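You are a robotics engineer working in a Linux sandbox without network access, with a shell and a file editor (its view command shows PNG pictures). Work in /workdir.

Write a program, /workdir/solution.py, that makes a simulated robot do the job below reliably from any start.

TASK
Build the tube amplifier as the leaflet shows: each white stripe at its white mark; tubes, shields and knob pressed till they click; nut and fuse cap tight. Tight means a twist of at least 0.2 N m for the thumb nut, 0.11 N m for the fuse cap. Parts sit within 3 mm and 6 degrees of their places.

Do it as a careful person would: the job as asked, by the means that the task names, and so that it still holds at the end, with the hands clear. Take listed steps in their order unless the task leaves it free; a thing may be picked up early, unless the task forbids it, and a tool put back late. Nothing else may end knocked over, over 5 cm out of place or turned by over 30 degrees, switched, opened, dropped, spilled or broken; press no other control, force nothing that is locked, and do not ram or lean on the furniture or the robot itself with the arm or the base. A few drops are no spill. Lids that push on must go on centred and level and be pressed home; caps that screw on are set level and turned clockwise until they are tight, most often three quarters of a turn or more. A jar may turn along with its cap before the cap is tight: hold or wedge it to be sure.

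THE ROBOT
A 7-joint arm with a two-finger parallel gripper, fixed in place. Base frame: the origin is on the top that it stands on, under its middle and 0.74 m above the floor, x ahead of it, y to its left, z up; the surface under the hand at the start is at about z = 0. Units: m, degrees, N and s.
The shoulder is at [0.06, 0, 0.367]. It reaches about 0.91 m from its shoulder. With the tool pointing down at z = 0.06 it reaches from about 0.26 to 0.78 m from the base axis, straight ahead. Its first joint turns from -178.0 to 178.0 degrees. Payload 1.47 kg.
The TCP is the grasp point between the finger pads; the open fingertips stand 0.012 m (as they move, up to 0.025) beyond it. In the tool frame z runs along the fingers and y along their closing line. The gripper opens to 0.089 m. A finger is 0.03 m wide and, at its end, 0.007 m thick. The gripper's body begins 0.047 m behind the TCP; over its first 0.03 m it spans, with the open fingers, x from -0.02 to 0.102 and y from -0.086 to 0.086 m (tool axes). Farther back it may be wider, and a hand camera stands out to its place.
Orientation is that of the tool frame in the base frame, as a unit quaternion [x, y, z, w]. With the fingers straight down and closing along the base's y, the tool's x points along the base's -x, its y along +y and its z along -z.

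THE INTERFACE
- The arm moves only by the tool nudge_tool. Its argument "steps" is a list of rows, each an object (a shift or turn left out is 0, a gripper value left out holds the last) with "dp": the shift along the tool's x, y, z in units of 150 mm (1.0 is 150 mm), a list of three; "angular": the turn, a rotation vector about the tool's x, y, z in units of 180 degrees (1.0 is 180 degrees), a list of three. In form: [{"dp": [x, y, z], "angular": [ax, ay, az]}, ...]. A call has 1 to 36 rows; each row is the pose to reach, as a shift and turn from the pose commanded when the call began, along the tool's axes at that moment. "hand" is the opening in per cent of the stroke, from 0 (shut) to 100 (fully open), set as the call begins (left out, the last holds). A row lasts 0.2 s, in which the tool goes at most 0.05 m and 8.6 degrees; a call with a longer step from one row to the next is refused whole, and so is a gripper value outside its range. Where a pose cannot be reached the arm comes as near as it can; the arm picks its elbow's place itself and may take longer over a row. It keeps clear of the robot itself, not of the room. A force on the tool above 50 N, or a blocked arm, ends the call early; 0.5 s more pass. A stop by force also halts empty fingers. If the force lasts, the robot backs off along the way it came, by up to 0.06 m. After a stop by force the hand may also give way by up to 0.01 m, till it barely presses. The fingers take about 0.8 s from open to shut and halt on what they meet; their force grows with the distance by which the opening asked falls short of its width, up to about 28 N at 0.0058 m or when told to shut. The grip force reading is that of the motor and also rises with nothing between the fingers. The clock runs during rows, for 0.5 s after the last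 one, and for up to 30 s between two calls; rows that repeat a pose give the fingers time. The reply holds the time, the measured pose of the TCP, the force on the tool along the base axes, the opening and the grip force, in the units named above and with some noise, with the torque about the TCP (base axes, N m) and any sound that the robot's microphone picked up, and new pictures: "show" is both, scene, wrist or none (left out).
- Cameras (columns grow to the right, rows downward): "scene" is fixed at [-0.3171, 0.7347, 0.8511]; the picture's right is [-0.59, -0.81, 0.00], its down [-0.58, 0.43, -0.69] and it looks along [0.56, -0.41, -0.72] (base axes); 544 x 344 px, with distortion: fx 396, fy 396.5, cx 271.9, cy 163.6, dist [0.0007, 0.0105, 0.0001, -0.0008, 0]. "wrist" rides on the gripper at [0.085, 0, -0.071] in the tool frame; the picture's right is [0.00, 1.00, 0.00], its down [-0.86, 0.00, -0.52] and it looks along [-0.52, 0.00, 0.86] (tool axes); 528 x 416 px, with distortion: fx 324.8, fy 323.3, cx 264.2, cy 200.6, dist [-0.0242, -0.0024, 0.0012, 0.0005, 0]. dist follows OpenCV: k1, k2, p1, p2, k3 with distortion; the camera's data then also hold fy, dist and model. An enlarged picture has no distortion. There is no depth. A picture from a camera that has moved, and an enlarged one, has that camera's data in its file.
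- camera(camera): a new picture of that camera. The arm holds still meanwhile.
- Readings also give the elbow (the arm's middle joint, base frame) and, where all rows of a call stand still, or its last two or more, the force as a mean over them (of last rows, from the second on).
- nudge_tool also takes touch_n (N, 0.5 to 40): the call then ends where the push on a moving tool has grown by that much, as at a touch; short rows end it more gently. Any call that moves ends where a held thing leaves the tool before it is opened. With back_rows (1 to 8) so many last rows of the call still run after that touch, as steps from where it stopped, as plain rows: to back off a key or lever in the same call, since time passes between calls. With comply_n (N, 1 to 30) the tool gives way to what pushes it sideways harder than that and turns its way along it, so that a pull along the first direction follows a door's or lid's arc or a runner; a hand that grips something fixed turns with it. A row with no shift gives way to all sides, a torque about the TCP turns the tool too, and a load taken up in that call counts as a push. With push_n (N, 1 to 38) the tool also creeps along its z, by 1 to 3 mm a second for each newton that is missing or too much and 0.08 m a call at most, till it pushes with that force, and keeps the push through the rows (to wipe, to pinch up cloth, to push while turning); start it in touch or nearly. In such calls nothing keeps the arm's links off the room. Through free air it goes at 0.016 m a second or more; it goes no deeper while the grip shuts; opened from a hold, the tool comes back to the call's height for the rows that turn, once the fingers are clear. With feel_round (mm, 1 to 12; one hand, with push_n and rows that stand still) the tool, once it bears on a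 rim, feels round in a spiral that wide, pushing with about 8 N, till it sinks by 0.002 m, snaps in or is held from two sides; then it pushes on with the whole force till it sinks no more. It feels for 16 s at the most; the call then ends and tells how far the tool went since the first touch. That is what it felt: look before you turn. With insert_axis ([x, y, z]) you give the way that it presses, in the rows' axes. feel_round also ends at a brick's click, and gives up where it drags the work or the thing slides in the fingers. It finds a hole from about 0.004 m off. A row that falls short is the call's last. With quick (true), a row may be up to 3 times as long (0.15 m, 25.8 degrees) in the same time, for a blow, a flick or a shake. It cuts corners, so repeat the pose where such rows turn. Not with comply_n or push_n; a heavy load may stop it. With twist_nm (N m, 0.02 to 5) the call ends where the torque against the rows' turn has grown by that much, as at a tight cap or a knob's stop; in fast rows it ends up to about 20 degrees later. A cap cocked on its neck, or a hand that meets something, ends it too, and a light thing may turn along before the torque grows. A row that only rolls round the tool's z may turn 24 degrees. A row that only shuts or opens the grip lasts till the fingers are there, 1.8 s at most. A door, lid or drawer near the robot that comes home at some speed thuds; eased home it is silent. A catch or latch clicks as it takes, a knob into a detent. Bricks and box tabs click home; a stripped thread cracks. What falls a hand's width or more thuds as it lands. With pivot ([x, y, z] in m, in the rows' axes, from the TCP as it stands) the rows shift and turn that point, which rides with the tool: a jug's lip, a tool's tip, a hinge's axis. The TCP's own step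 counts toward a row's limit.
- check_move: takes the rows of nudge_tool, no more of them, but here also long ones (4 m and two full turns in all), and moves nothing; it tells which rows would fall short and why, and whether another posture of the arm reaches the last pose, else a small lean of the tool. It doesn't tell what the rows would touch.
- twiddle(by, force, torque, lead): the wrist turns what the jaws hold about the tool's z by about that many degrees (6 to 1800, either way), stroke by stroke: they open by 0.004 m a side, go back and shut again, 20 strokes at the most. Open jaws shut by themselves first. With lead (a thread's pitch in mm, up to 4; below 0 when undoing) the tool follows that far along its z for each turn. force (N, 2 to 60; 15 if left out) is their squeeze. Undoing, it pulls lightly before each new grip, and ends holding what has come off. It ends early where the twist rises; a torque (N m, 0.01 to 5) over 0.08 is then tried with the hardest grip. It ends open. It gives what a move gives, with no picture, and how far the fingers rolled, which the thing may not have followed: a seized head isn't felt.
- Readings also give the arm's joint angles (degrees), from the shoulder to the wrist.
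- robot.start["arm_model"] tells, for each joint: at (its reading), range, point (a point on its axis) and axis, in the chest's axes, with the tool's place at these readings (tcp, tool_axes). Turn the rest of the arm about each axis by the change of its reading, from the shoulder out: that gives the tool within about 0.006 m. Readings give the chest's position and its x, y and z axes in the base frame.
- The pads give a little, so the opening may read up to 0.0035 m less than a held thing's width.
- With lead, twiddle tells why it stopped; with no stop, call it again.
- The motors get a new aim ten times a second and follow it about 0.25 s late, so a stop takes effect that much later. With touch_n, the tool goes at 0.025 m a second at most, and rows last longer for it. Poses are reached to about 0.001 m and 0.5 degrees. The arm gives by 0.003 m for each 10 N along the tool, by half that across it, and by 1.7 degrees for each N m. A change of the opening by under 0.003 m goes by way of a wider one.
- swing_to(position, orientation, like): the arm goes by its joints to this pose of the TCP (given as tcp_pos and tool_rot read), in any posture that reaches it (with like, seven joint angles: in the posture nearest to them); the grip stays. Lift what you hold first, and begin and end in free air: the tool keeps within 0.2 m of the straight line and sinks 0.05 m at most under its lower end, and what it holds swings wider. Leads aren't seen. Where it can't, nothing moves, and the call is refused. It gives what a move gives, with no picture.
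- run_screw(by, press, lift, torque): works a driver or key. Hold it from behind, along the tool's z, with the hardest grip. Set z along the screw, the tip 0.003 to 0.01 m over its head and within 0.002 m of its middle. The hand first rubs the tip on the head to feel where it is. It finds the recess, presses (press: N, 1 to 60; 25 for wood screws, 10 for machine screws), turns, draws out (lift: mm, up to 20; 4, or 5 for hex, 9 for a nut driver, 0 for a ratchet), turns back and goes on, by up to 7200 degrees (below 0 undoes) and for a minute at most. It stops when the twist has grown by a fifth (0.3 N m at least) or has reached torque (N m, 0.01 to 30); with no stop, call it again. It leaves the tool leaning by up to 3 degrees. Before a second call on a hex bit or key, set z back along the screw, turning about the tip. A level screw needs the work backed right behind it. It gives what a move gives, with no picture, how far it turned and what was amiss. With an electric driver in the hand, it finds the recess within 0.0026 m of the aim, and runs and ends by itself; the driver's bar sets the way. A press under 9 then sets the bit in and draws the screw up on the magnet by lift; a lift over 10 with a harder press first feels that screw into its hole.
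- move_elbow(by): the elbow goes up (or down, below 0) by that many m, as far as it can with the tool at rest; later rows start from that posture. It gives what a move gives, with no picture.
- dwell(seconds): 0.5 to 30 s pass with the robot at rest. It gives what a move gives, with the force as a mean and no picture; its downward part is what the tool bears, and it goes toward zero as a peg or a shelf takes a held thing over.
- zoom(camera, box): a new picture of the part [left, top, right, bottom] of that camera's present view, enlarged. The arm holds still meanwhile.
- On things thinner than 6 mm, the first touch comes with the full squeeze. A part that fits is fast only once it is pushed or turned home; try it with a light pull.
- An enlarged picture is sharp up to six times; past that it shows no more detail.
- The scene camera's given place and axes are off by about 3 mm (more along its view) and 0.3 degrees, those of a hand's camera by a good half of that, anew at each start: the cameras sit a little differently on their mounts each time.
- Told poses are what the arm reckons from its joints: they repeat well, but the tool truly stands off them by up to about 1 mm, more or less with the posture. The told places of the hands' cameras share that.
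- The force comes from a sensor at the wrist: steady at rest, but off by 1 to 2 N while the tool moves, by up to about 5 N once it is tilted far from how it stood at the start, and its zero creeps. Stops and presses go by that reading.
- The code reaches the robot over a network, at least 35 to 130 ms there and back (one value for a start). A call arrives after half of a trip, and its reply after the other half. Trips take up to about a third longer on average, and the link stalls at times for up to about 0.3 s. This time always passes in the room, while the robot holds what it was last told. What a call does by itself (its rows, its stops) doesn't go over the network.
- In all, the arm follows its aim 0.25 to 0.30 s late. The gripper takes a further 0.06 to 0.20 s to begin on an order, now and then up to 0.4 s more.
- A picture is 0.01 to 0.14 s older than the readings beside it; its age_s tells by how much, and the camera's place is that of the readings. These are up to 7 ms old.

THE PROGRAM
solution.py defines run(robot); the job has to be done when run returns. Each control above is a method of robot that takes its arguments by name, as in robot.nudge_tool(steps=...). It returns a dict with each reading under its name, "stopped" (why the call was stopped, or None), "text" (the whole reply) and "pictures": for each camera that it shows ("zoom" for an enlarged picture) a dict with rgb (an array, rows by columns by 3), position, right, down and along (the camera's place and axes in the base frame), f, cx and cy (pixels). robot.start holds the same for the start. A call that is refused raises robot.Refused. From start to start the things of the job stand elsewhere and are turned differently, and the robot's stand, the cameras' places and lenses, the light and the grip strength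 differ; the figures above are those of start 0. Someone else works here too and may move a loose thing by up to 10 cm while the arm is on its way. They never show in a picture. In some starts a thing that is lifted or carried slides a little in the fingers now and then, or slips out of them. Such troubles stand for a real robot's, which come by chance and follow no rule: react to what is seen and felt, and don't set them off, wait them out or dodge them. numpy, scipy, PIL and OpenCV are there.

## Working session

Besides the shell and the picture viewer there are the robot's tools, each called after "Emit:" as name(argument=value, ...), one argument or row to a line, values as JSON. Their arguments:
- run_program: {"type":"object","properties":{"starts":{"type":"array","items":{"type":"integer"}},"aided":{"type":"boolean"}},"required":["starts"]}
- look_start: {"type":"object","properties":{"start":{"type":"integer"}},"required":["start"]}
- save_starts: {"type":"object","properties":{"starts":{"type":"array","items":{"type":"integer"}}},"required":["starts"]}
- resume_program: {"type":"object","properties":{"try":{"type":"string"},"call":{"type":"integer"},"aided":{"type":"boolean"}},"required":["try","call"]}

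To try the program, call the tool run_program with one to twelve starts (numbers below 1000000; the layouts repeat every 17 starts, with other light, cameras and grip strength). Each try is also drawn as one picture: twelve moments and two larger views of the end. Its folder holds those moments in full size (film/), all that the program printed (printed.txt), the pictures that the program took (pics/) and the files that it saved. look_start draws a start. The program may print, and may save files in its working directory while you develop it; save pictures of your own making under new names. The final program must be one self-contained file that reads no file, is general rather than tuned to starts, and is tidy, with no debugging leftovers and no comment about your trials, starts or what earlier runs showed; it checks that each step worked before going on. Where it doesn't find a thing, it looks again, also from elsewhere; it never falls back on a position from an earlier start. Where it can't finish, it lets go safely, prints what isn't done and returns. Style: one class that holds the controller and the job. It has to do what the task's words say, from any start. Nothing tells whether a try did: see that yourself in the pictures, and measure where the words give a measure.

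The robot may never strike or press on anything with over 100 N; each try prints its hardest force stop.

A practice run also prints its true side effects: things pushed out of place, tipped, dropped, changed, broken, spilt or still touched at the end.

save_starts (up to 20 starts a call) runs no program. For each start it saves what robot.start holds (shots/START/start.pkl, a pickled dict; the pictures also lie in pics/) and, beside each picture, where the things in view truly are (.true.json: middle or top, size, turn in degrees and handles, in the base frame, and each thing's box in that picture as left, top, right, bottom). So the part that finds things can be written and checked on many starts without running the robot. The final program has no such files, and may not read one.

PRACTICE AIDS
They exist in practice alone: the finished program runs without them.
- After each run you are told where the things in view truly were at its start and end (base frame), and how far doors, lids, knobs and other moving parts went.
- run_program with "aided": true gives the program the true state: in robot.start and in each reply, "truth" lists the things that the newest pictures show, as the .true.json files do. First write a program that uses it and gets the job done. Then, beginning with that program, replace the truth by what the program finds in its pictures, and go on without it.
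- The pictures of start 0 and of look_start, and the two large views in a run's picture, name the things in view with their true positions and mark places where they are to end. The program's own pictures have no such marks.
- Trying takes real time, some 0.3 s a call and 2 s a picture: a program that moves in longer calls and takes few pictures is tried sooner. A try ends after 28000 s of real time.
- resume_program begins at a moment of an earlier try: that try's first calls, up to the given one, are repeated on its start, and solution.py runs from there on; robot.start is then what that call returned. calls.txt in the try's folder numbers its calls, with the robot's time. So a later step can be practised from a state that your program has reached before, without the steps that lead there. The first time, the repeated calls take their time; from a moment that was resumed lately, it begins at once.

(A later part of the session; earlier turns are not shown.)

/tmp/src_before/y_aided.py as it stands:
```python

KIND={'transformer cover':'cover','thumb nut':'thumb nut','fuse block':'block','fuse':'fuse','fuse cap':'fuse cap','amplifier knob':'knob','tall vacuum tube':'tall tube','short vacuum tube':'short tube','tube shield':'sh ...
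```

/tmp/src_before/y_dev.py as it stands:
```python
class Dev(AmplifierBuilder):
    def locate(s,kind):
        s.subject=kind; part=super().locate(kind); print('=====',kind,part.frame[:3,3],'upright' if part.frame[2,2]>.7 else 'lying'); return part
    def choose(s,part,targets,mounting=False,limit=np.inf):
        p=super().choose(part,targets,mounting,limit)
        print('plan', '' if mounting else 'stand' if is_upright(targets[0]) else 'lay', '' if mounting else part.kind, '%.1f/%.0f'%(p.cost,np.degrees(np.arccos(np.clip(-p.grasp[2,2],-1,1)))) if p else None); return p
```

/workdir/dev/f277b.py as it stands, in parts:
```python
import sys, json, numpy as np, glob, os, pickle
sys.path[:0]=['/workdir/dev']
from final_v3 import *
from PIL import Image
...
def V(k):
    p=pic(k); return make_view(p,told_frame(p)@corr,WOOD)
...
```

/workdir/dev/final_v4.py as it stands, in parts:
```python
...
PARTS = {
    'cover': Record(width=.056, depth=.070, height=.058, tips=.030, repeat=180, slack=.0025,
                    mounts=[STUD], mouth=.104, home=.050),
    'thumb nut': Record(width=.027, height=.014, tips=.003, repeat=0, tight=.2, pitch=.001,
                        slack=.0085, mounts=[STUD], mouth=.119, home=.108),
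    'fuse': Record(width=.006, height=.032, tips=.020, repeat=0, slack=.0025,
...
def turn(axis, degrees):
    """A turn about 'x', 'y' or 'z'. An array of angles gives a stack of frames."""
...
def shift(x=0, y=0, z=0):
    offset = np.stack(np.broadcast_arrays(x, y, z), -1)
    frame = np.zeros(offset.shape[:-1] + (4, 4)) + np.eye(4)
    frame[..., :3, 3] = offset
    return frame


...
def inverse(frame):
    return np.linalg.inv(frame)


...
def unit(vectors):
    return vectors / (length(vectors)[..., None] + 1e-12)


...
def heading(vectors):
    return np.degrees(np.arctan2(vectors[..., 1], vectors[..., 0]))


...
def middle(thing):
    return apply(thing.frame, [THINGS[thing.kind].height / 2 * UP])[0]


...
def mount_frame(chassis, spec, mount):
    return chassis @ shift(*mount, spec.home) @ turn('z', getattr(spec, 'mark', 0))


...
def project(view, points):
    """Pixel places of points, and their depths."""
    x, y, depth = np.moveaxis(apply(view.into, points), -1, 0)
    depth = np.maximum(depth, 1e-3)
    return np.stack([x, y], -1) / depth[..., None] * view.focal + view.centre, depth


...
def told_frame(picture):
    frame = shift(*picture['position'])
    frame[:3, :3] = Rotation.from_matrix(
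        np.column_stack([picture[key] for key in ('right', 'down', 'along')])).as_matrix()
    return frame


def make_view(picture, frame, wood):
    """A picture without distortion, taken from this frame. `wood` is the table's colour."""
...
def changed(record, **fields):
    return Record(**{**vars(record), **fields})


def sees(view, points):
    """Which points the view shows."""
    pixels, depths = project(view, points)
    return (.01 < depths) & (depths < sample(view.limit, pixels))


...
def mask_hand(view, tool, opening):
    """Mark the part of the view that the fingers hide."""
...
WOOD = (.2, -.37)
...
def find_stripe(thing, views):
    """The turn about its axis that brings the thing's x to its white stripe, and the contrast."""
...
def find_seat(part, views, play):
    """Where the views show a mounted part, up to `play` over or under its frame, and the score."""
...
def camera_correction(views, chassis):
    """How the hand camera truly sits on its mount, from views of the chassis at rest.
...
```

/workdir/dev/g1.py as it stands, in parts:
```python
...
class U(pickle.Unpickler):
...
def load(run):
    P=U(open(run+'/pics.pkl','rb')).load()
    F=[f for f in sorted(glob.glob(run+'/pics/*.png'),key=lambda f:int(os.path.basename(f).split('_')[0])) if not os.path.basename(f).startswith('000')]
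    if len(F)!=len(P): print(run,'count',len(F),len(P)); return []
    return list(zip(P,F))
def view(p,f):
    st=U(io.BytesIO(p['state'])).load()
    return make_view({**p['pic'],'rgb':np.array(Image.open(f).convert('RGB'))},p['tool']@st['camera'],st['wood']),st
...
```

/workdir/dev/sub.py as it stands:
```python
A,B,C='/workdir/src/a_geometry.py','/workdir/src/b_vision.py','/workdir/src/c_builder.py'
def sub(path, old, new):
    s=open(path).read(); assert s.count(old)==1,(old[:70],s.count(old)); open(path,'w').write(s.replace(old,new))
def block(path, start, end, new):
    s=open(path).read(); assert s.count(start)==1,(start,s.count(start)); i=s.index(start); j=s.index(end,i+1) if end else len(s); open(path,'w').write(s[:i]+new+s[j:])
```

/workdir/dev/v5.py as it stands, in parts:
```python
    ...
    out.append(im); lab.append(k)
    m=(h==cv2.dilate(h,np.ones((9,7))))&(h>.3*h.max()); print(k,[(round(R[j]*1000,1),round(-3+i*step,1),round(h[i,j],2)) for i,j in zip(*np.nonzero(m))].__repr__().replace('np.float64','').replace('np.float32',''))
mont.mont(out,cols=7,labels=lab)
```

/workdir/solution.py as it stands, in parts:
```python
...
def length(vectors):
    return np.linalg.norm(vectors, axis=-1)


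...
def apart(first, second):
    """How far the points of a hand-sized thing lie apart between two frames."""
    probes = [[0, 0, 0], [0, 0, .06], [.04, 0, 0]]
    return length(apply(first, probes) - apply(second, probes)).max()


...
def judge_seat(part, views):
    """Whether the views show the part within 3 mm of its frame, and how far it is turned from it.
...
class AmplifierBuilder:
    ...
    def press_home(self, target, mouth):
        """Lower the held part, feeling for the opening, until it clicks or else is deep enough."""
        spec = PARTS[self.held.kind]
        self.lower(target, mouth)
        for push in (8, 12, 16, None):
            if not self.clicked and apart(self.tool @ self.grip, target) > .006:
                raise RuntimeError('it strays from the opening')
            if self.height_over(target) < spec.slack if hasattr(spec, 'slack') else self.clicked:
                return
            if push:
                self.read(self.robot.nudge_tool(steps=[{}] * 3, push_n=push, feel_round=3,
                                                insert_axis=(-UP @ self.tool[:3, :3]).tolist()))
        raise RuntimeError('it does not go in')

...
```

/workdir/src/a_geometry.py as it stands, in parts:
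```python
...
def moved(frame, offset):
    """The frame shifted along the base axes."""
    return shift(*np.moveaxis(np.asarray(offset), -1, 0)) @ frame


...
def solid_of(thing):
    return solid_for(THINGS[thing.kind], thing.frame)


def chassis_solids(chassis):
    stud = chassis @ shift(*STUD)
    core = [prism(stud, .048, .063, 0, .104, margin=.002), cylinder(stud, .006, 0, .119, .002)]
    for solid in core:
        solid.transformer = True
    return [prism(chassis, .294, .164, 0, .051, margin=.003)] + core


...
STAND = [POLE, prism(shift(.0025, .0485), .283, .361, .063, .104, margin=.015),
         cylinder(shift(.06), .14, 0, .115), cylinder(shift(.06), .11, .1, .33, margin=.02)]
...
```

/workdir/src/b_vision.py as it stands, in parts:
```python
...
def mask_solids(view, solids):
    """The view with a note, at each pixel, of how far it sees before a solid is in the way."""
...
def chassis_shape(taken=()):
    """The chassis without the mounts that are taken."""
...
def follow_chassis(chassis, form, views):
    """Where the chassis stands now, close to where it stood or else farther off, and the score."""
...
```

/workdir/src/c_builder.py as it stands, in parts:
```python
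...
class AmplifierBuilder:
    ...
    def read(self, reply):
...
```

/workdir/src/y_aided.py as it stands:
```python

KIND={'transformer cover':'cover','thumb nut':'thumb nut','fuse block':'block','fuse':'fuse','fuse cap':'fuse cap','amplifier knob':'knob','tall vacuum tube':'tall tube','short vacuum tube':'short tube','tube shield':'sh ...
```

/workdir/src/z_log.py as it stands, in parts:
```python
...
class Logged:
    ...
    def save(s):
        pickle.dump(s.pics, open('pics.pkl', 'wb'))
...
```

```bash
cd /workdir && python - <<'E'
import sys
sys.path[:0]=['/workdir/dev']
from sub import *
sub(C,"if not self.clicked and apart(self.tool @ self.grip, target) > .006:","if not self.clicked and length((self.tool @ self.grip - target)[:2, 3]) > .006:")
E
sed -n 52,62p dev/mock.py | cut -c1-220; dev/mk.sh && cp solution.py dev/final_v4.py && awk 'length>100' solution.py; sed -i 's/^from final_v3/from final_v4/' dev/f277b.py; cat >> dev/f277b.py <<'E'
vs=[V(k) for k in ['360_zoom','365_zoom','370_zoom','374_zoom']]
print('pooled',[judge_seat(part,vs[:n]) for n in (1,2,3,4)], judge_seat(part,vs[3:]))
E
python dev/f277b.py | grep -E "pooled|find_grip"; dev/mk.sh y_aided.py y_dev.py; W=2000 bash dev/mall.sh 2>&1 | tail -25 | cut -c1-200; dev/mk.sh; cmp solution.py dev/final_v4.py
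```

```text
    def picture(s,*a): return None
    def resists_a_pull(s): return True
    def search(s,c): print('SEARCH')
def _seat(p,v):
    az=wrap(heading(v.frame[:3,3]-middle(p))-heading(p.frame[:3,0]))
    if 'tube' not in p.kind: return True,0
    if abs(az)>30: print('az%.0f'%az)
    return True,0 if abs(az)<45 else None
S.judge_seat=_seat
S.find_seat=lambda p,v,x:(p.frame,0)
S.settle=lambda t,v: changed(t,scores=[0,0])
2212 /workdir/solution.py
find_grip [-0.0004 -0.0008  0.076 ] [ 0. -0.  1.] nominal [-0.0004 -0.0008  0.076 ] [0.3368 0.3368]
pooled [(np.False_, 0), (np.False_, 0), (np.False_, 0), (np.False_, 0)] (np.False_, 0)
2250 /workdir/solution.py
 File "/workdir/dev/mock.py", line 56, in _seat
 az=wrap(heading(v.frame[:3,3]-middle(p))-heading(p.frame[:3,0]))
 ^^^^^^^
AttributeError: 'list' object has no attribute 'frame'
Traceback (most recent call last):
 File "/workdir/dev/mock.py", line 67, in <module>
 with contextlib.redirect_stdout(f): b.build()
 ~~~~~~~^^
 File "/workdir/solution.py", line 2205, in build
 while self.surveyed and steps and self.persist(steps[0][0], self.fit, *steps[0]):
 ~~~~~~~~~~~~^^^^^^^^^^^^^^^^^^^^^^^^^^^^^^^^^^
 File "/workdir/solution.py", line 2166, in persist
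 return step(*arguments)
 File "/workdir/solution.py", line 2184, in fit
 self.mount(mount)
 ~~~~~~~~~~^^^^^^^
 File "/workdir/solution.py", line 2076, in mount
 error = self.seat_error(self.fitted[-1])
 File "/workdir/solution.py", line 1605, in seat_error
 seated, yaw = judge_seat(part, views)
 ~~~~~~~~~~^^^^^^^^^^^^^
 File "/workdir/dev/mock.py", line 56, in _seat
 az=wrap(heading(v.frame[:3,3]-middle(p))-heading(p.frame[:3,0]))
 ^^^^^^^
AttributeError: 'list' object has no attribute 'frame'
2212 /workdir/solution.py
```

```bash
cd /workdir && sed -i 's/az=wrap(heading(v.frame\[:3,3\]-middle(p))/az=wrap(heading(v[-1].frame[:3,3]-middle(p))/' dev/mock.py; dev/mk.sh y_aided.py y_dev.py; W=2000 bash dev/mall.sh 2>&1 > /tmp/mall.txt; grep -c "All done" /tmp/mall.txt; grep -E "Not done|Error|strays" /tmp/mall.txt | cut -c1-200; dev/mk.sh; cmp solution.py dev/final_v4.py
```

```text
2250 /workdir/solution.py
17
2212 /workdir/solution.py
```

Emit:
run_program(
  starts=[278,279,280,281,282,283,286,294],
)

```text
start 278: the program ran to its end; ended at 869 s after 585 calls; force stops 0; side effects: none; picture: runs/044_start278/film.png
truly, at the start (base frame, m): amplifier chassis middle [0.295, -0.067, 0.06], turned -144.0 degrees; transformer cover middle [0.169, -0.446, 0.029], turned -36.0 degrees; tall vacuum tube middle [0.574, 0.093, 0.017], turned 137.0 degrees; tall vacuum tube middle [0.431, 0.189, 0.056], turned -146.0 degrees; short vacuum tube middle [0.598, 0.029, 0.037], turned 80.0 degrees; short vacuum tube middle [0.472, 0.246, 0.042], turned -136.0 degrees; tube shield middle [0.703, 0.053, 0.039], turned -45.0 degrees; tube shield middle [0.643, 0.172, 0.039], turned -42.0 degrees; thumb nut middle [0.007, -0.267, 0.007], turned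 120.0 degrees; fuse cap middle [0.135, -0.321, 0.013], turned 5.0 degrees; amplifier knob middle [0.15, -0.262, 0.009], turned 125.0 degrees; leaflet middle [0.477, -0.216, 0.133], turned -133.0 degrees; tube holder middle [0.48, 0.197, 0.009], turned -126.0 degrees
truly, at the end (base frame, m): amplifier chassis middle [0.307, -0.08, 0.06], turned -135.0 degrees; transformer cover middle [0.275, -0.164, 0.079], turned -135.0 degrees; tall vacuum tube middle [0.398, -0.047, 0.102], turned -133.0 degrees; tall vacuum tube middle [0.348, -0.098, 0.102], turned -134.0 degrees; short vacuum tube middle [0.343, 0.008, 0.088], turned -134.0 degrees; short vacuum tube middle [0.292, -0.044, 0.088], turned -132.0 degrees; tube shield middle [0.343, 0.008, 0.089], turned -135.0 degrees; tube shield middle [0.292, -0.044, 0.089], turned -76.0 degrees; thumb nut middle [0.275, -0.164, 0.115], turned 160.0 degrees; fuse cap middle [0.242, -0.081, 0.075], turned 73.0 degrees; amplifier knob middle [0.201, -0.122, 0.062], turned -134.0 degrees; leaflet middle [0.477, -0.216, 0.133], turned -133.0 degrees; fuse block middle [0.109, -0.17, 0.007], turned -109.0 degrees
thumb nut tightened to 0.30 N m
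fuse cap tightened to 0.22 N m
All done.

start 279: the program ran to its end; ended at 857 s after 564 calls; force stops 0; side effects: none; picture: runs/044_start279/film.png
truly, at the start (base frame, m): amplifier chassis middle [0.27, 0.06, 0.06], turned -90.0 degrees; transformer cover middle [0.384, -0.17, 0.029], turned 167.0 degrees; tall vacuum tube middle [0.387, 0.323, 0.056], turned -75.0 degrees; tall vacuum tube middle [0.209, 0.283, 0.017], turned 6.0 degrees; short vacuum tube middle [0.388, 0.253, 0.042], turned -65.0 degrees; short vacuum tube middle [0.078, 0.478, 0.037], turned 68.0 degrees; tube shield middle [0.232, 0.387, 0.039], turned -169.0 degrees; tube shield middle [0.147, 0.36, 0.039], turned 57.0 degrees; thumb nut middle [0.216, -0.348, 0.007], turned -20.0 degrees; fuse cap middle [0.429, -0.084, 0.013], turned 139.0 degrees; amplifier knob middle [0.374, -0.336, 0.009], turned -159.0 degrees; tube holder middle [0.352, 0.288, 0.009], turned -90.0 degrees
truly, at the end (base frame, m): amplifier chassis middle [0.279, 0.062, 0.06], turned -85.0 degrees; transformer cover middle [0.321, -0.017, 0.079], turned -85.0 degrees; tall vacuum tube middle [0.319, 0.081, 0.102], turned -85.0 degrees; tall vacuum tube middle [0.313, 0.153, 0.102], turned -81.0 degrees; short vacuum tube middle [0.241, 0.075, 0.088], turned -84.0 degrees; short vacuum tube middle [0.235, 0.147, 0.088], turned -85.0 degrees; tube shield middle [0.235, 0.147, 0.089], turned 165.0 degrees; tube shield middle [0.241, 0.075, 0.089], turned -2.0 degrees; thumb nut middle [0.321, -0.017, 0.115], turned -4.0 degrees; fuse cap middle [0.236, 0.012, 0.075], turned -35.0 degrees; amplifier knob middle [0.241, -0.045, 0.062], turned -85.0 degrees; leaflet middle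 [0.559, 0.08, 0.133], turned -90.0 degrees; tube holder middle [0.353, 0.288, 0.009], turned -90.0 degrees
thumb nut tightened to 0.24 N m
fuse cap tightened to 0.18 N m
All done.

start 280: the program ran to its end; ended at 895 s after 614 calls; force stops 0; side effects: none; picture: runs/044_start280/film.png
truly, at the start (base frame, m): amplifier chassis middle [0.284, -0.035, 0.06], turned -130.0 degrees; transformer cover middle [0.24, -0.452, 0.029], turned -60.0 degrees; tall vacuum tube middle [0.6, 0.258, 0.017], turned -81.0 degrees; tall vacuum tube middle [0.4, 0.127, 0.017], turned 29.0 degrees; short vacuum tube middle [0.593, 0.013, 0.037], turned -10.0 degrees; short vacuum tube middle [0.461, 0.235, 0.015], turned 65.0 degrees; tube shield middle [0.489, -0.042, 0.039], turned 151.0 degrees; tube shield middle [0.707, 0.011, 0.039], turned 115.0 degrees; thumb nut middle [0.194, -0.223, 0.007], turned 138.0 degrees; fuse cap middle [0.335, -0.172, 0.013], turned -76.0 degrees; amplifier knob middle [0.225, -0.318, 0.009], turned -61.0 degrees; leaflet middle [0.558, -0.233, 0.133], turned -135.0 degrees; tube holder middle [0.544, 0.127, 0.009], turned -133.0 degrees
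truly, at the end (base frame, m): amplifier chassis middle [0.283, -0.035, 0.06], turned -130.0 degrees; transformer cover middle [0.258, -0.121, 0.079], turned -130.0 degrees; tall vacuum tube middle [0.326, -0.049, 0.102], turned -130.0 degrees; tall vacuum tube middle [0.372, 0.006, 0.102], turned -132.0 degrees; short vacuum tube middle [0.266, 0.001, 0.088], turned -129.0 degrees; short vacuum tube middle [0.312, 0.056, 0.088], turned -132.0 degrees; tube shield middle [0.312, 0.056, 0.089], turned 171.0 degrees; tube shield middle [0.266, 0.001, 0.089], turned 12.0 degrees; thumb nut middle [0.259, -0.121, 0.115], turned 179.0 degrees; fuse cap middle [0.218, -0.041, 0.075], turned -55.0 degrees; amplifier knob middle [0.181, -0.085, 0.062], turned -129.0 degrees; leaflet middle [0.558, -0.233, 0.133], turned -135.0 degrees; tube holder middle [0.545, 0.127, 0.009], turned -133.0 degrees
thumb nut tightened to 0.28 N m
fuse cap tightened to 0.20 N m
All done.

start 281: the program ran to its end; ended at 944 s after 651 calls; force stops 0; side effects: none; picture: runs/044_start281/film.png
truly, at the start (base frame, m): amplifier chassis middle [0.24, -0.116, 0.06], turned -130.0 degrees; transformer cover middle [0.11, -0.368, 0.029], turned 25.0 degrees; tall vacuum tube middle [0.597, -0.112, 0.017], turned -26.0 degrees; tall vacuum tube middle [0.431, 0.069, 0.056], turned 174.0 degrees; short vacuum tube middle [0.45, -0.106, 0.037], turned -30.0 degrees; short vacuum tube middle [0.498, 0.085, 0.042], turned -176.0 degrees; tube shield middle [0.249, 0.113, 0.039], turned 114.0 degrees; tube shield middle [0.57, 0.154, 0.039], turned 163.0 degrees; thumb nut middle [0.249, -0.293, 0.007], turned 77.0 degrees; fuse cap middle [0.084, -0.246,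 0.013], turned 97.0 degrees; leaflet middle [0.432, -0.342, 0.133], turned -136.0 degrees
truly, at the end (base frame, m): amplifier chassis middle [0.248, -0.121, 0.06], turned -124.0 degrees; transformer cover middle [0.232, -0.209, 0.079], turned 56.0 degrees; tall vacuum tube middle [0.333, -0.072, 0.102], turned -125.0 degrees; tall vacuum tube middle [0.292, -0.131, 0.102], turned -124.0 degrees; short vacuum tube middle [0.268, -0.028, 0.088], turned -125.0 degrees; short vacuum tube middle [0.228, -0.088, 0.088], turned -123.0 degrees; tube shield middle [0.268, -0.028, 0.089], turned 83.0 degrees; tube shield middle [0.228, -0.088, 0.089], turned 109.0 degrees; thumb nut middle [0.232, -0.209, 0.115], turned -72.0 degrees; fuse cap middle [0.185, -0.133, 0.075], turned 149.0 degrees; amplifier knob middle [0.152, -0.181, 0.062], turned -125.0 degrees; leaflet middle [0.432, -0.342, 0.133], turned -136.0 degrees; tube holder middle [0.472, 0.043, 0.009], turned -166.0 degrees
thumb nut tightened to 0.27 N m
fuse cap tightened to 0.17 N m
All done.

start 282: the program ran to its end; ended at 860 s after 586 calls; force stops 0; side effects: none; picture: runs/044_start282/film.png
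truly, at the start (base frame, m): amplifier chassis middle [0.027, -0.238, 0.06], turned 172.0 degrees; transformer cover middle [-0.237, -0.376, 0.029], turned 7.0 degrees; tall vacuum tube middle [0.345, -0.364, 0.056], turned -164.0 degrees; tall vacuum tube middle [0.31, -0.119, 0.017], turned -101.0 degrees; short vacuum tube middle [0.21, -0.328, 0.015], turned 146.0 degrees; short vacuum tube middle [0.459, -0.114, 0.037], turned -85.0 degrees; tube shield middle [0.465, -0.291, 0.039], turned 49.0 degrees; tube shield middle [0.392, -0.485, 0.039], turned -83.0 degrees; thumb nut middle [0.004, -0.407, 0.007], turned 76.0 degrees; fuse cap middle [-0.277, -0.246, 0.013], turned 90.0 degrees; amplifier knob middle [-0.083, -0.407, 0.009], turned -120.0 degrees; leaflet middle [0.113, -0.557, 0.133], turned -179.0 degrees
truly, at the end (base frame, m): amplifier chassis middle [0.027, -0.237, 0.06], turned 172.0 degrees; transformer cover middle [-0.059, -0.262, 0.079], turned -8.0 degrees; tall vacuum tube middle [0.037, -0.281, 0.102], turned 172.0 degrees; tall vacuum tube middle [0.109, -0.29, 0.102], turned 173.0 degrees; short vacuum tube middle [0.119, -0.213, 0.088], turned 172.0 degrees; short vacuum tube middle [0.048, -0.204, 0.088], turned 171.0 degrees; tube shield middle [0.048, -0.204, 0.089], turned -39.0 degrees; tube shield middle [0.119, -0.213, 0.089], turned -170.0 degrees; thumb nut middle [-0.059, -0.262, 0.115], turned 76.0 degrees; fuse cap middle [-0.012, -0.185, 0.075], turned 127.0 degrees; amplifier knob middle [-0.07, -0.178, 0.062], turned 172.0 degrees; leaflet middle [0.113, -0.557, 0.133], turned -179.0 degrees
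thumb nut tightened to 0.38 N m
fuse cap tightened to 0.19 N m
All done.

start 283: the program ran to its end; ended at 964 s after 684 calls; force stops 0; side effects: none; picture: runs/044_start283/film.png
truly, at the start (base frame, m): amplifier chassis middle [0.239, 0.187, 0.06], turned -94.0 degrees; transformer cover middle [0.392, 0.024, 0.029], turned 58.0 degrees; tall vacuum tube middle [0.34, 0.551, 0.056], turned -60.0 degrees; tall vacuum tube middle [0.155, 0.485, 0.017], turned -60.0 degrees; short vacuum tube middle [0.336, 0.379, 0.037], turned -153.0 degrees; short vacuum tube middle [0.183, 0.59, 0.037], turned 78.0 degrees; tube shield middle [0.456, 0.483, 0.039], turned -134.0 degrees; tube shield middle [0.091, 0.662, 0.039], turned -43.0 degrees; thumb nut middle [0.382, -0.07, 0.007], turned -158.0 degrees; fuse cap middle [0.463, -0.09, 0.013], turned 11.0 degrees; amplifier knob middle [0.261, -0.174, 0.009], turned 134.0 degrees; tube holder middle [0.315, 0.508, 0.009], turned -75.0 degrees; leaflet middle [0.556, 0.2, 0.133], turned -90.0 degrees
truly, at the end (base frame, m): amplifier chassis middle [0.239, 0.186, 0.06], turned -94.0 degrees; transformer cover middle [0.27, 0.103, 0.079], turned 86.0 degrees; tall vacuum tube middle [0.282, 0.2, 0.102], turned -93.0 degrees; tall vacuum tube middle [0.287, 0.271, 0.102], turned -93.0 degrees; short vacuum tube middle [0.204, 0.205, 0.088], turned -93.0 degrees; short vacuum tube middle [0.209, 0.277, 0.088], turned -94.0 degrees; tube shield middle [0.209, 0.277, 0.089], turned 32.0 degrees; tube shield middle [0.204, 0.205, 0.089], turned 64.0 degrees; thumb nut middle [0.269, 0.102, 0.115], turned -148.0 degrees; fuse cap middle [0.19, 0.144, 0.075], turned 99.0 degrees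; amplifier knob middle [0.186, 0.086, 0.062], turned -89.0 degrees; tube holder middle [0.315, 0.508, 0.009], turned -75.0 degrees
thumb nut: the fingers did not close on it
thumb nut tightened to 0.35 N m
fuse cap tightened to 0.18 N m
All done.

start 286: the program ran to its end; ended at 857 s after 582 calls; force stops 0; side effects: none; picture: runs/044_start286/film.png
truly, at the start (base frame, m): amplifier chassis middle [0.324, -0.105, 0.06], turned -135.0 degrees; transformer cover middle [0.185, -0.47, 0.029], turned -36.0 degrees; tall vacuum tube middle [0.616, 0.103, 0.056], turned -94.0 degrees; tall vacuum tube middle [0.225, 0.139, 0.017], turned 46.0 degrees; short vacuum tube middle [0.593, 0.037, 0.042], turned -84.0 degrees; short vacuum tube middle [0.323, 0.157, 0.037], turned 0.0 degrees; tube shield middle [0.611, 0.239, 0.039], turned 27.0 degrees; tube shield middle [0.445, 0.257, 0.039], turned -175.0 degrees; thumb nut middle [0.133, -0.201, 0.007], turned -63.0 degrees; fuse cap middle [0.249, -0.361, 0.013], turned -90.0 degrees; amplifier knob middle [0.064, -0.41, 0.009], turned -87.0 degrees; leaflet middle [0.52, -0.261, 0.133], turned -136.0 degrees; tube holder middle [0.571, 0.081, 0.009], turned -109.0 degrees
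truly, at the end (base frame, m): amplifier chassis middle [0.323, -0.105, 0.06], turned -135.0 degrees; transformer cover middle [0.291, -0.188, 0.079], turned 45.0 degrees; tall vacuum tube middle [0.364, -0.123, 0.102], turned -133.0 degrees; tall vacuum tube middle [0.415, -0.071, 0.102], turned -137.0 degrees; short vacuum tube middle [0.308, -0.068, 0.088], turned -134.0 degrees; short vacuum tube middle [0.359, -0.017, 0.088], turned -135.0 degrees; tube shield middle [0.359, -0.017, 0.089], turned -57.0 degrees; tube shield middle [0.308, -0.068, 0.089], turned 140.0 degrees; thumb nut middle [0.291, -0.188, 0.115], turned 36.0 degrees; fuse cap middle [0.258, -0.105, 0.075], turned -58.0 degrees; amplifier knob middle [0.217, -0.146, 0.062], turned -135.0 degrees; leaflet middle [0.52, -0.261, 0.133], turned -136.0 degrees; fuse block middle [0.072, -0.157, 0.007], turned -139.0 degrees
thumb nut tightened to 0.25 N m
fuse cap tightened to 0.23 N m
All done.

start 294: the program ran to its end; ended at 1205 s after 810 calls; force stops 0; side effects: none; picture: runs/044_start294/film.png
truly, at the start (base frame, m): amplifier chassis middle [0.325, -0.098, 0.06], turned -126.0 degrees; transformer cover middle [0.142, -0.408, 0.029], turned -19.0 degrees; tall vacuum tube middle [0.74, 0.167, 0.017], turned 111.0 degrees; tall vacuum tube middle [0.332, 0.144, 0.017], turned -38.0 degrees; short vacuum tube middle [0.592, 0.077, 0.042], turned -127.0 degrees; short vacuum tube middle [0.403, 0.285, 0.037], turned -19.0 degrees; tube shield middle [0.719, 0.204, 0.039], turned -2.0 degrees; tube shield middle [0.641, 0.263, 0.039], turned 148.0 degrees; thumb nut middle [0.219, 0.007, 0.007], turned 134.0 degrees; fuse cap middle [0.159, -0.246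, 0.013], turned -90.0 degrees; amplifier knob middle [0.263, -0.343, 0.009], turned 68.0 degrees; tube holder middle [0.607, 0.124, 0.009], turned -152.0 degrees
truly, at the end (base frame, m): amplifier chassis middle [0.325, -0.098, 0.06], turned -126.0 degrees; transformer cover middle [0.306, -0.185, 0.079], turned -126.0 degrees; tall vacuum tube middle [0.41, -0.051, 0.102], turned -126.0 degrees; tall vacuum tube middle [0.368, -0.109, 0.102], turned -126.0 degrees; short vacuum tube middle [0.305, -0.064, 0.088], turned -124.0 degrees; short vacuum tube middle [0.347, -0.005, 0.088], turned -127.0 degrees; tube shield middle [0.347, -0.005, 0.089], turned -115.0 degrees; tube shield middle [0.305, -0.064, 0.089], turned 142.0 degrees; thumb nut middle [0.306, -0.185, 0.115], turned 91.0 degrees; fuse cap middle [0.261, -0.108, 0.075], turned -35.0 degrees; amplifier knob middle [0.227, -0.155, 0.062], turned -126.0 degrees; leaflet middle [0.554, -0.216, 0.133], turned -133.0 degrees
thumb nut tightened to 0.29 N m
fuse cap tightened to 0.21 N m
shield: it slipped out of the fingers
All done.
```

```bash
cd /workdir && cat > dev/fz.py <<'E'
import sys, json, glob, os, numpy as np
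from PIL import Image, ImageDraw
def aimed(run,pt,tol=.006):
    out=[]
    for f in sorted(glob.glob(run+'/pics/*_zoom.json'),key=lambda f:int(os.path.basename(f).split('_')[0])):
        p=json.load(open(f)); w,h=Image.open(f[:-4]+'png').size
        R=np.column_stack([p[k] for k in ('right','down','along')]); d=R@np.array([(w/2-p['cx'])/p['f'],(h/2-p['cy'])/p['f'],1]); d/=np.linalg.norm(d)
        if np.linalg.norm(np.cross(np.array(pt)-p['position'],d))<tol: out.append(f[:-4]+'png')
    return out
def sheet(items,name,cols=4):
    W=Image.new('RGB',(cols*400,((len(items)+cols-1)//cols)*316))
    for i,f in enumerate(items):
        im=Image.open(f).convert('RGB'); im.thumbnail((400,316)); ImageDraw.Draw(im).text((4,4),f[5:],fill=(255,255,0)); W.paste(im,(i%cols*400,i//cols*316))
    W.save(name)
E
python - <<'E'
import sys; sys.path[:0]=['dev']
from fz import *
caps={278:(.242,-.081),279:(.236,.012),280:(.218,-.041),281:(.185,-.133),282:(-.012,-.185),283:(.19,.144),286:(.258,-.105),294:(.261,-.108)}
it=[]
for s,c in caps.items():
    a=aimed(f'runs/044_start{s}',(*c,.068),.008); print(s,[x[-12:-9] for x in a]); it.append(a[0])
k=aimed('runs/044_start283',(.186,.086,.062),.008); print(k); it+=k[:4]
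sheet(it,'dev/m277.png')
E
```

```text
278 ['266', '349']
279 ['263', '346']
280 ['247', '328']
281 ['321', '400']
282 ['254', '326']
283 ['319', '405']
286 ['285', '353']
294 ['346', '432']
['runs/044_start283/pics/471_zoom.png', 'runs/044_start283/pics/488_zoom.png']
```

View /workdir/dev/m277.png

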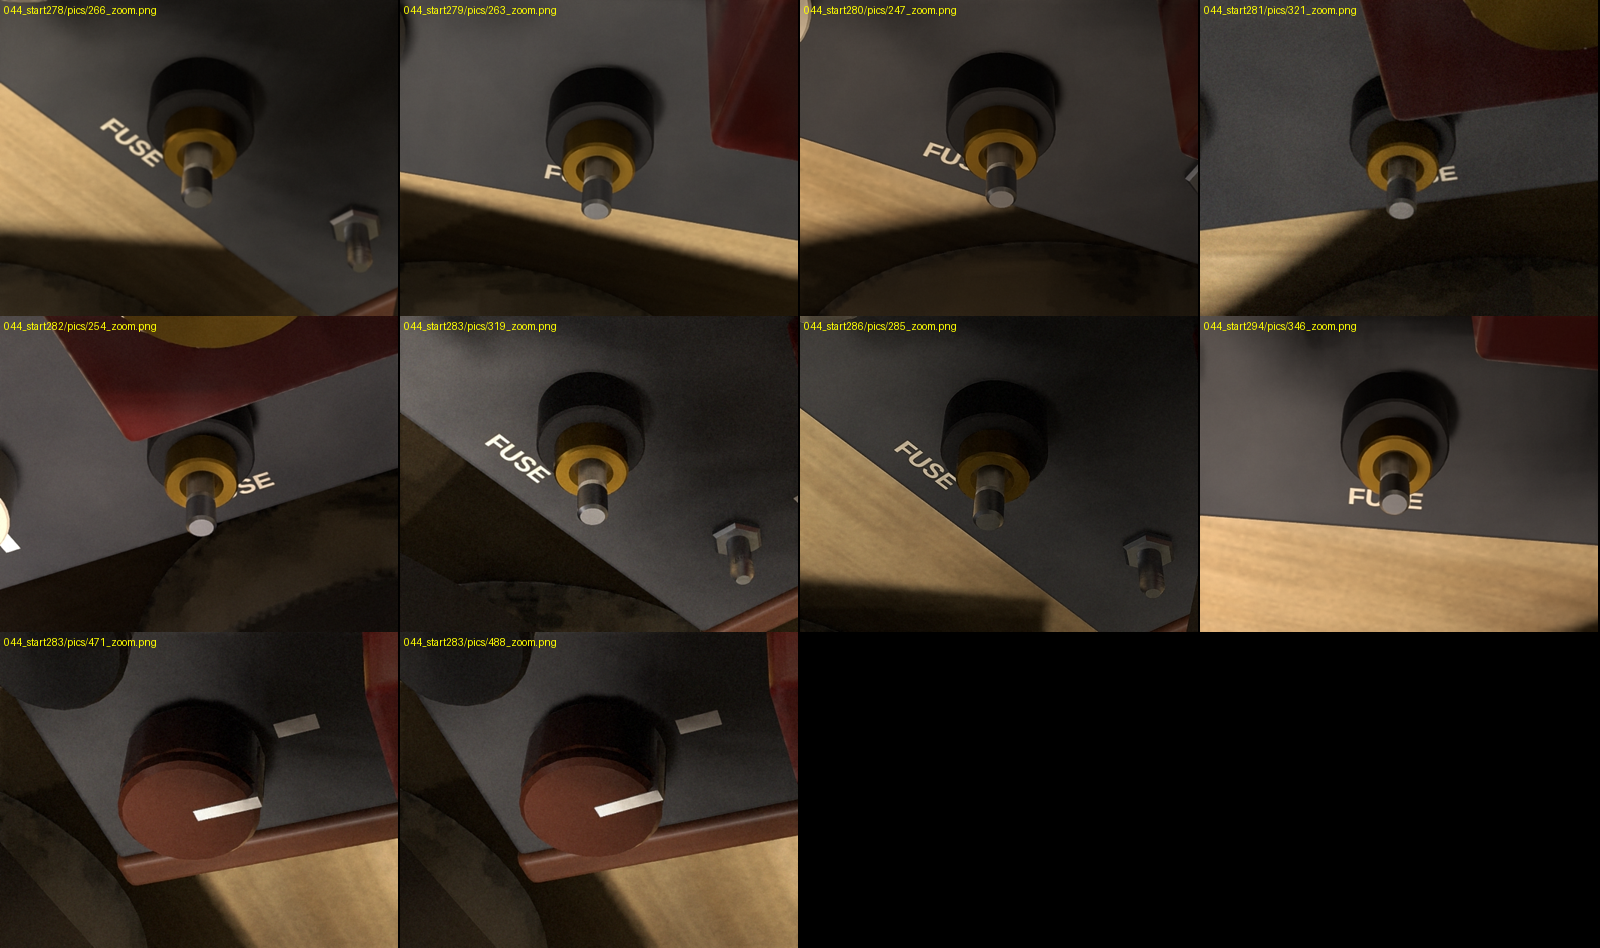

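```bash
cd /workdir && cat > dev/k283.py <<'E'
import sys, json, numpy as np, glob, os, pickle
sys.path[:0]=['/workdir/dev']
from final_v4 import *
from PIL import Image
np.set_printoptions(precision=4, suppress=True, linewidth=200)
D='runs/044_start283/pics/'
def pic(k):
    p=json.load(open(D+k+'.json')); p['rgb']=np.array(Image.open(D+k+'.png').convert('RGB')); return p
cam=np.eye(4); cam[:3,3]=[.085,0,-.071]; cam[:3,0]=[0,1,0]; cam[:3,2]=unit(np.array([-.52,0,.86])); cam[:3,1]=np.cross(cam[:3,2],cam[:3,0])
corr=np.eye(4)
def V(k):
    p=pic(k); return make_view(p,told_frame(p)@corr,WOOD)
names=sorted((os.path.basename(f)[:-4] for f in glob.glob(D+'*.png')),key=lambda n:int(n.split('_')[0]))
sv=[n for n in names if 11<=int(n[:3])<=70 and 'scene' not in n]
ch=shift(.239,.187,0)@turn('z',-94)
views=[mask_hand(v,v.frame@inverse(cam),.089) or v for v in map(V,sv)]
corr,ch=camera_correction(views,ch); print(ch[:3,3],heading(ch[:3,0]))
part=Record(kind='knob',frame=mount_frame(ch,PARTS['knob'],PARTS['knob'].mounts[0]))
for n in names:
    if int(n.split('_')[0])<470 or 'scene' in n: continue
    v=V(n); px,d=project(v,[middle(part)])
    if not sees(v,[middle(part)])[0] or v.focal[0]/d[0]<1200: continue
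    f,s=find_seat(part,[v],.003); y,c=find_stripe(changed(part,frame=f),[v])
    if s>.3: print(n,round(s,2),(f-part.frame)[:3,3],round(y,1),round(c,2),round(v.focal[0]/d[0]))
E
python dev/k283.py
```

```text
[0.2381 0.1867 0.    ] -93.88522449889744
470_wrist 0.46 [0.0005 0.001  0.    ] -0.8 1.16 1654
471_zoom 0.42 [0.    0.001 0.   ] 0.1 1.32 5868
487_wrist 0.44 [0.0005 0.001  0.    ] 3.5 1.19 1647
488_zoom 0.4 [0.    0.001 0.   ] 4.2 1.36 5898
625_zoom 0.34 [0. 0. 0.] -130.8 0.09 2264
626_wrist 0.42 [0.0005 0.0005 0.    ] 2.8 1.11 1368
637_wrist 0.51 [0.0005 0.001  0.    ] 4.4 1.18 1404
691_zoom 0.53 [0.0005 0.0005 0.    ] 2.8 1.23 1668
701_zoom 0.36 [0.0005 0.0005 0.    ] 0.1 1.31 2683
```

```bash
cd /workdir && cat >> dev/k283.py <<'E'
print('---')
fitted=[Record(kind=k,frame=mount_frame(ch,PARTS[k],PARTS[k].mounts[0]),mount=PARTS[k].mounts[0]) for k in ('cover','thumb nut','fuse','fuse cap','knob')]
for n in [x for x in names if 395<int(x.split('_')[0])<530 and 'wrist' in x]:
    v=V(n); mask_hand(v,v.frame@inverse(corr)@inverse(cam),.07)
    solids=STAND+chassis_solids(ch)[1:]+[solid_of(p) for p in fitted]
    f,s=follow_chassis(ch,chassis_shape([p.mount for p in fitted]),[mask_solids(v,solids)])
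    print(n,round(s,2),(f-ch)[:2,3],round(heading((inverse(ch)@f)[:3,0]),2))
for n in ('471_zoom','488_zoom'):
    v=V(n)
    for dx,dy in ((0,0),(.001,0),(-.001,0),(0,.001),(0,-.001),(.002,0),(-.002,0),(0,.002),(0,-.002)):
        print(n,dx,dy,judge_seat(changed(part,frame=moved(part.frame,[dx,dy,0])),[v]),end='; ')
    print()
print([n for n in names if 420<int(n.split('_')[0])<500])
E
python dev/k283.py | sed -n '/---/,$p' | sed 's/np.float64//g;s/np.True_/T/g'; awk '$1>=380 && $1<=450 {printf "%s:%s:%s  ",$1,$2,$4}' runs/044_start283/calls.txt
```

```text
---
404_wrist 0.44 [-0.      0.0005] 0.02
459_wrist 0.36 [-0.0004  0.0005] -0.76
470_wrist 0.08 [-0.0221 -0.0913] 24.39
487_wrist 0.08 [-0.0072 -0.0815] -1.39
511_wrist 0.43 [-0.0003 -0.0001] 0.23
521_wrist 0.55 [-0.0007  0.0001] -0.04
471_zoom 0 0 (T, (0.07394917015727742)); 471_zoom 0.001 0 (T, (-2.981651935019272)); 471_zoom -0.001 0 (T, (0.07394917015727742)); 471_zoom 0 0.001 (T, (0.07394917015727742)); 471_zoom 0 -0.001 (T, (-2.606118033894859)); 471_zoom 0.002 0 (T, (-2.981651935019272)); 471_zoom -0.002 0 (T, (-2.4125808174308077)); 471_zoom 0 0.002 (T, (-2.981651935019272)); 471_zoom 0 -0.002 (T, (-1.9955174772294413)); 
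488_zoom 0 0 (T, (4.158791663618757)); 488_zoom 0.001 0 (T, (1.3156831469032966)); 488_zoom -0.001 0 (T, (4.158791663618757)); 488_zoom 0 0.001 (T, (4.158791663618757)); 488_zoom 0 -0.001 (T, (1.674123286301466)); 488_zoom 0.002 0 (T, (1.3156831469032966)); 488_zoom -0.002 0 (T, (4.555177190347678)); 488_zoom 0 0.002 (T, (1.3156831469032966)); 488_zoom 0 -0.002 (T, (2.1042992628421473)); 
['431_zoom', '440_zoom', '443_zoom', '448_zoom', '458_zoom', '459_wrist', '470_wrist', '471_zoom', '487_wrist', '488_zoom', '493_zoom', '496_zoom']
380:564.4:nudge_tool  381:566.2:nudge_tool  382:567.3:nudge_tool  383:569.0:nudge_tool  384:570.0:nudge_tool  385:571.0:nudge_tool  386:572.7:swing_to  387:574.9:swing_to  388:575.8:nudge_tool  389:575.9:zoom  390:576.1:check_move  391:577.3:nudge_tool  392:578.0:nudge_tool  393:579.8:nudge_tool  394:581.2:nudge_tool  395:582.6:nudge_tool  396:583.7:nudge_tool  397:583.8:zoom  398:584.7:nudge_tool  399:587.8:swing_to  400:587.9:zoom  401:588.6:check_move  402:588.7:check_move  403:590.0:nudge_tool  404:591.6:swing_to  405:591.7:zoom  406:591.9:check_move  407:593.1:nudge_tool  408:594.8:nudge_tool  409:596.0:nudge_tool  410:597.6:nudge_tool  411:598.8:nudge_tool  412:600.3:nudge_tool  413:603.0:swing_to  414:604.2:nudge_tool  415:604.2:zoom  416:604.4:camera  417:604.6:check_move  418:605.6:nudge_tool  419:606.5:nudge_tool  420:609.4:nudge_tool  421:610.4:nudge_tool  422:611.8:nudge_tool  423:613.1:nudge_tool  424:616.6:swing_to  425:617.5:nudge_tool  426:617.6:camera  427:618.1:zoom  428:619.5:nudge_tool  429:623.0:swing_to  430:624.1:nudge_tool  431:624.2:check_move  432:625.2:nudge_tool  433:627.0:nudge_tool  434:628.1:nudge_tool  435:629.5:nudge_tool  436:631.0:nudge_tool  437:632.8:nudge_tool  438:634.0:nudge_tool  439:635.3:nudge_tool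  440:636.7:nudge_tool  441:640.1:swing_to  442:641.1:nudge_tool  443:641.1:camera  444:641.5:zoom  445:642.7:nudge_tool  446:645.4:swing_to  447:646.4:nudge_tool  448:646.4:zoom  449:647.4:nudge_tool  450:650.7:swing_to  
```

```bash
cd /workdir && grep -n "^def button" -A8 src/b_vision.py; grep -n "^def ring" -A10 src/b_vision.py; grep -n "^def shape" -A14 src/b_vision.py;  grep -n "^def refine" -A24 src/b_vision.py; grep -n "'knob': shape" -A2 src/b_vision.py; cat > dev/g3.py <<'E'
exec(open('/workdir/dev/g1.py').read().split('out=[]')[0])
res=[]
for run in sys.argv[2:]:
    if not os.path.exists(run+'/pics.pkl'): continue
    for p,f in load(run):
        if 'seat_error' in p['who'] and p['pic'].get('dist') is None:
            st=U(io.BytesIO(p['state'])).load()
            if st['fitted'][-1].kind=='knob':
                v,st=view(p,f); mask_hand(v,p['tool'],p['opening']); part=st['fitted'][-1]
                tr=[t for t in p['truth'] if 'knob' in str(t.get('name'))]
                if tr: res.append((run,f,p,st,tr[0]))
pickle.dump(res,open('dev/knobs.pkl','wb')); print(len(res),res[0][-1])
E
python dev/g3.py x runs/03[1-9]_*
```

```text
138:def button(radius, height):
139-    """A drum with a groove under its bevelled top."""
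140-    return (ring(radius, .3, -UP) + flanks(radius, .3, height - 2.6)
141-            + ring(radius, height - 2.6, weight=.7) + ring(radius - .3, height - 1.3, weight=.5)
142-            + ring(radius - 1.3, height, UP, UP, .7))
143-
144-
145-def cuboid(size_x, size_y, low, high, at=(0, 0), weight=1.):
146-    half, rows = np.array([size_x, size_y, 0]) / 2, []
121:def ring(radius, z, first=UP, second=None, weight=1., at=(0, 0), count=16):
122-    """A circle where a flat face meets the round side, or else the second face."""
123-    return [[*(radius * out + [*at, z]), *(weight * 2 * np.pi * radius / count * along), *first,
124-             *(out if second is None else second)] for out, along in spokes(count)]
125-
126-
127-def flanks(radius, low, high, weight=1.):
128-    """The outline of a round side, for an eye toward x."""
129-    return [row for y in (-radius, radius) for row in edge(
130-        (.09 * radius, y, low), (.09 * radius, y, high), (1, 0, 0), (1, 0, 0), weight, 5)]
131-
170:def shape(edges, paint, key, is_round=True):
171-    """`key` is the height of a spot on the axis near which the thing always shows edges."""
172-    edges, paint = np.array(edges, float), np.array(paint, float)
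173-    edges[:, :6] /= 1000
174-    paint[:, :3] /= 1000
175-    return Record(edges=edges, paint=paint, key=key / 1000, is_round=is_round,
176-                  total=length(edges[:, 3:6]).sum())
177-
178-
179-def tube(glass, plate, micas, getter, base):
180-    edges = (drum(15.3, 13.6, 30) + flanks(glass, 39, getter[1] - 6, .4) + flanks(plate, *micas, .7)
181-             + flanks(9.5, 2, 13, .3) + ring(*getter, UP, -UP, 1.3))
182-    for z in micas:
183-        edges += ring(.855 * glass, z, UP, -UP, .6)
184-    paint = top_paint(GREY, 4, getter[1] + 3) + side_paint(GREY, 4, *np.linspace(*micas, 4)[1:3])
320:def refine(form, frames, views, freedom, grains, axes=None):
321-    """Fit a stack of frames to the views. Returns the frames and their scores.
322-
323-    `freedom` holds the first steps along and about x, y and z, in the base's or in other `axes`.
324-    """
325-    random, axes = np.random.default_rng(0), np.eye(3) if axes is None else axes[:3, :3]
326-    pivots = shift(*(frames[:, :3, 3] + form.key * frames[:, :3, 2]).T)[:, None]
327-    steps = np.diag(np.r_[freedom[:3], np.radians(freedom[3:])])
328-    mean, spread = np.zeros((len(frames), 1, 6)), np.array([steps] * len(frames))
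329-    count = 25 * np.count_nonzero(freedom)
330-    weights = np.log(count // 5 + .5) - np.log(np.arange(1, count // 5 + 1))
331-    weights = (weights / weights.sum())[:, None]
332-
333-    def placed(changes):
334-        turns = spin((changes[..., 3:] @ axes.T).reshape(-1, 3)).reshape(changes.shape[:2] + (4, 4))
335-        return moved(pivots @ turns @ inverse(pivots) @ frames[:, None], changes[..., :3] @ axes.T)
336-
337-    for grain in np.repeat(grains, 3):
338-        trials = random.normal(size=(count, spread.shape[1])) @ spread
339-        edges, colours = match(form, placed(mean + trials), views, grain)
340-        order = np.argsort(-edges - .1 * colours, 1)[:, :len(weights), None]
341-        best = np.take_along_axis(trials, order, 1)
342-        mean = mean + (weights * best).sum(1, keepdims=True)
343-        spread = np.concatenate([.9 * np.sqrt(weights) * best, .4 * spread], 1)
344-    frames = placed(mean)[:, 0]
236:    'knob': shape(button(15.7, 18.2), top_paint(BROWN, 9, 18) + side_paint(BROWN, 15, 8)
237-                  + top_paint(BROWN, 11, 0, face=-UP), 18),
238-    'tall tube': tube(17.9, 10.1, (41, 84.5), (12.7, 97.8), BROWN),
48 {'name': 'amplifier knob', 'centre': [0.182, -0.085, 0.062], 'size': [0.031, 0.031, 0.018], 'yaw': -129.0, 'tilt': 0, 'foot_top_z': [0.053, 0.071]}
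```

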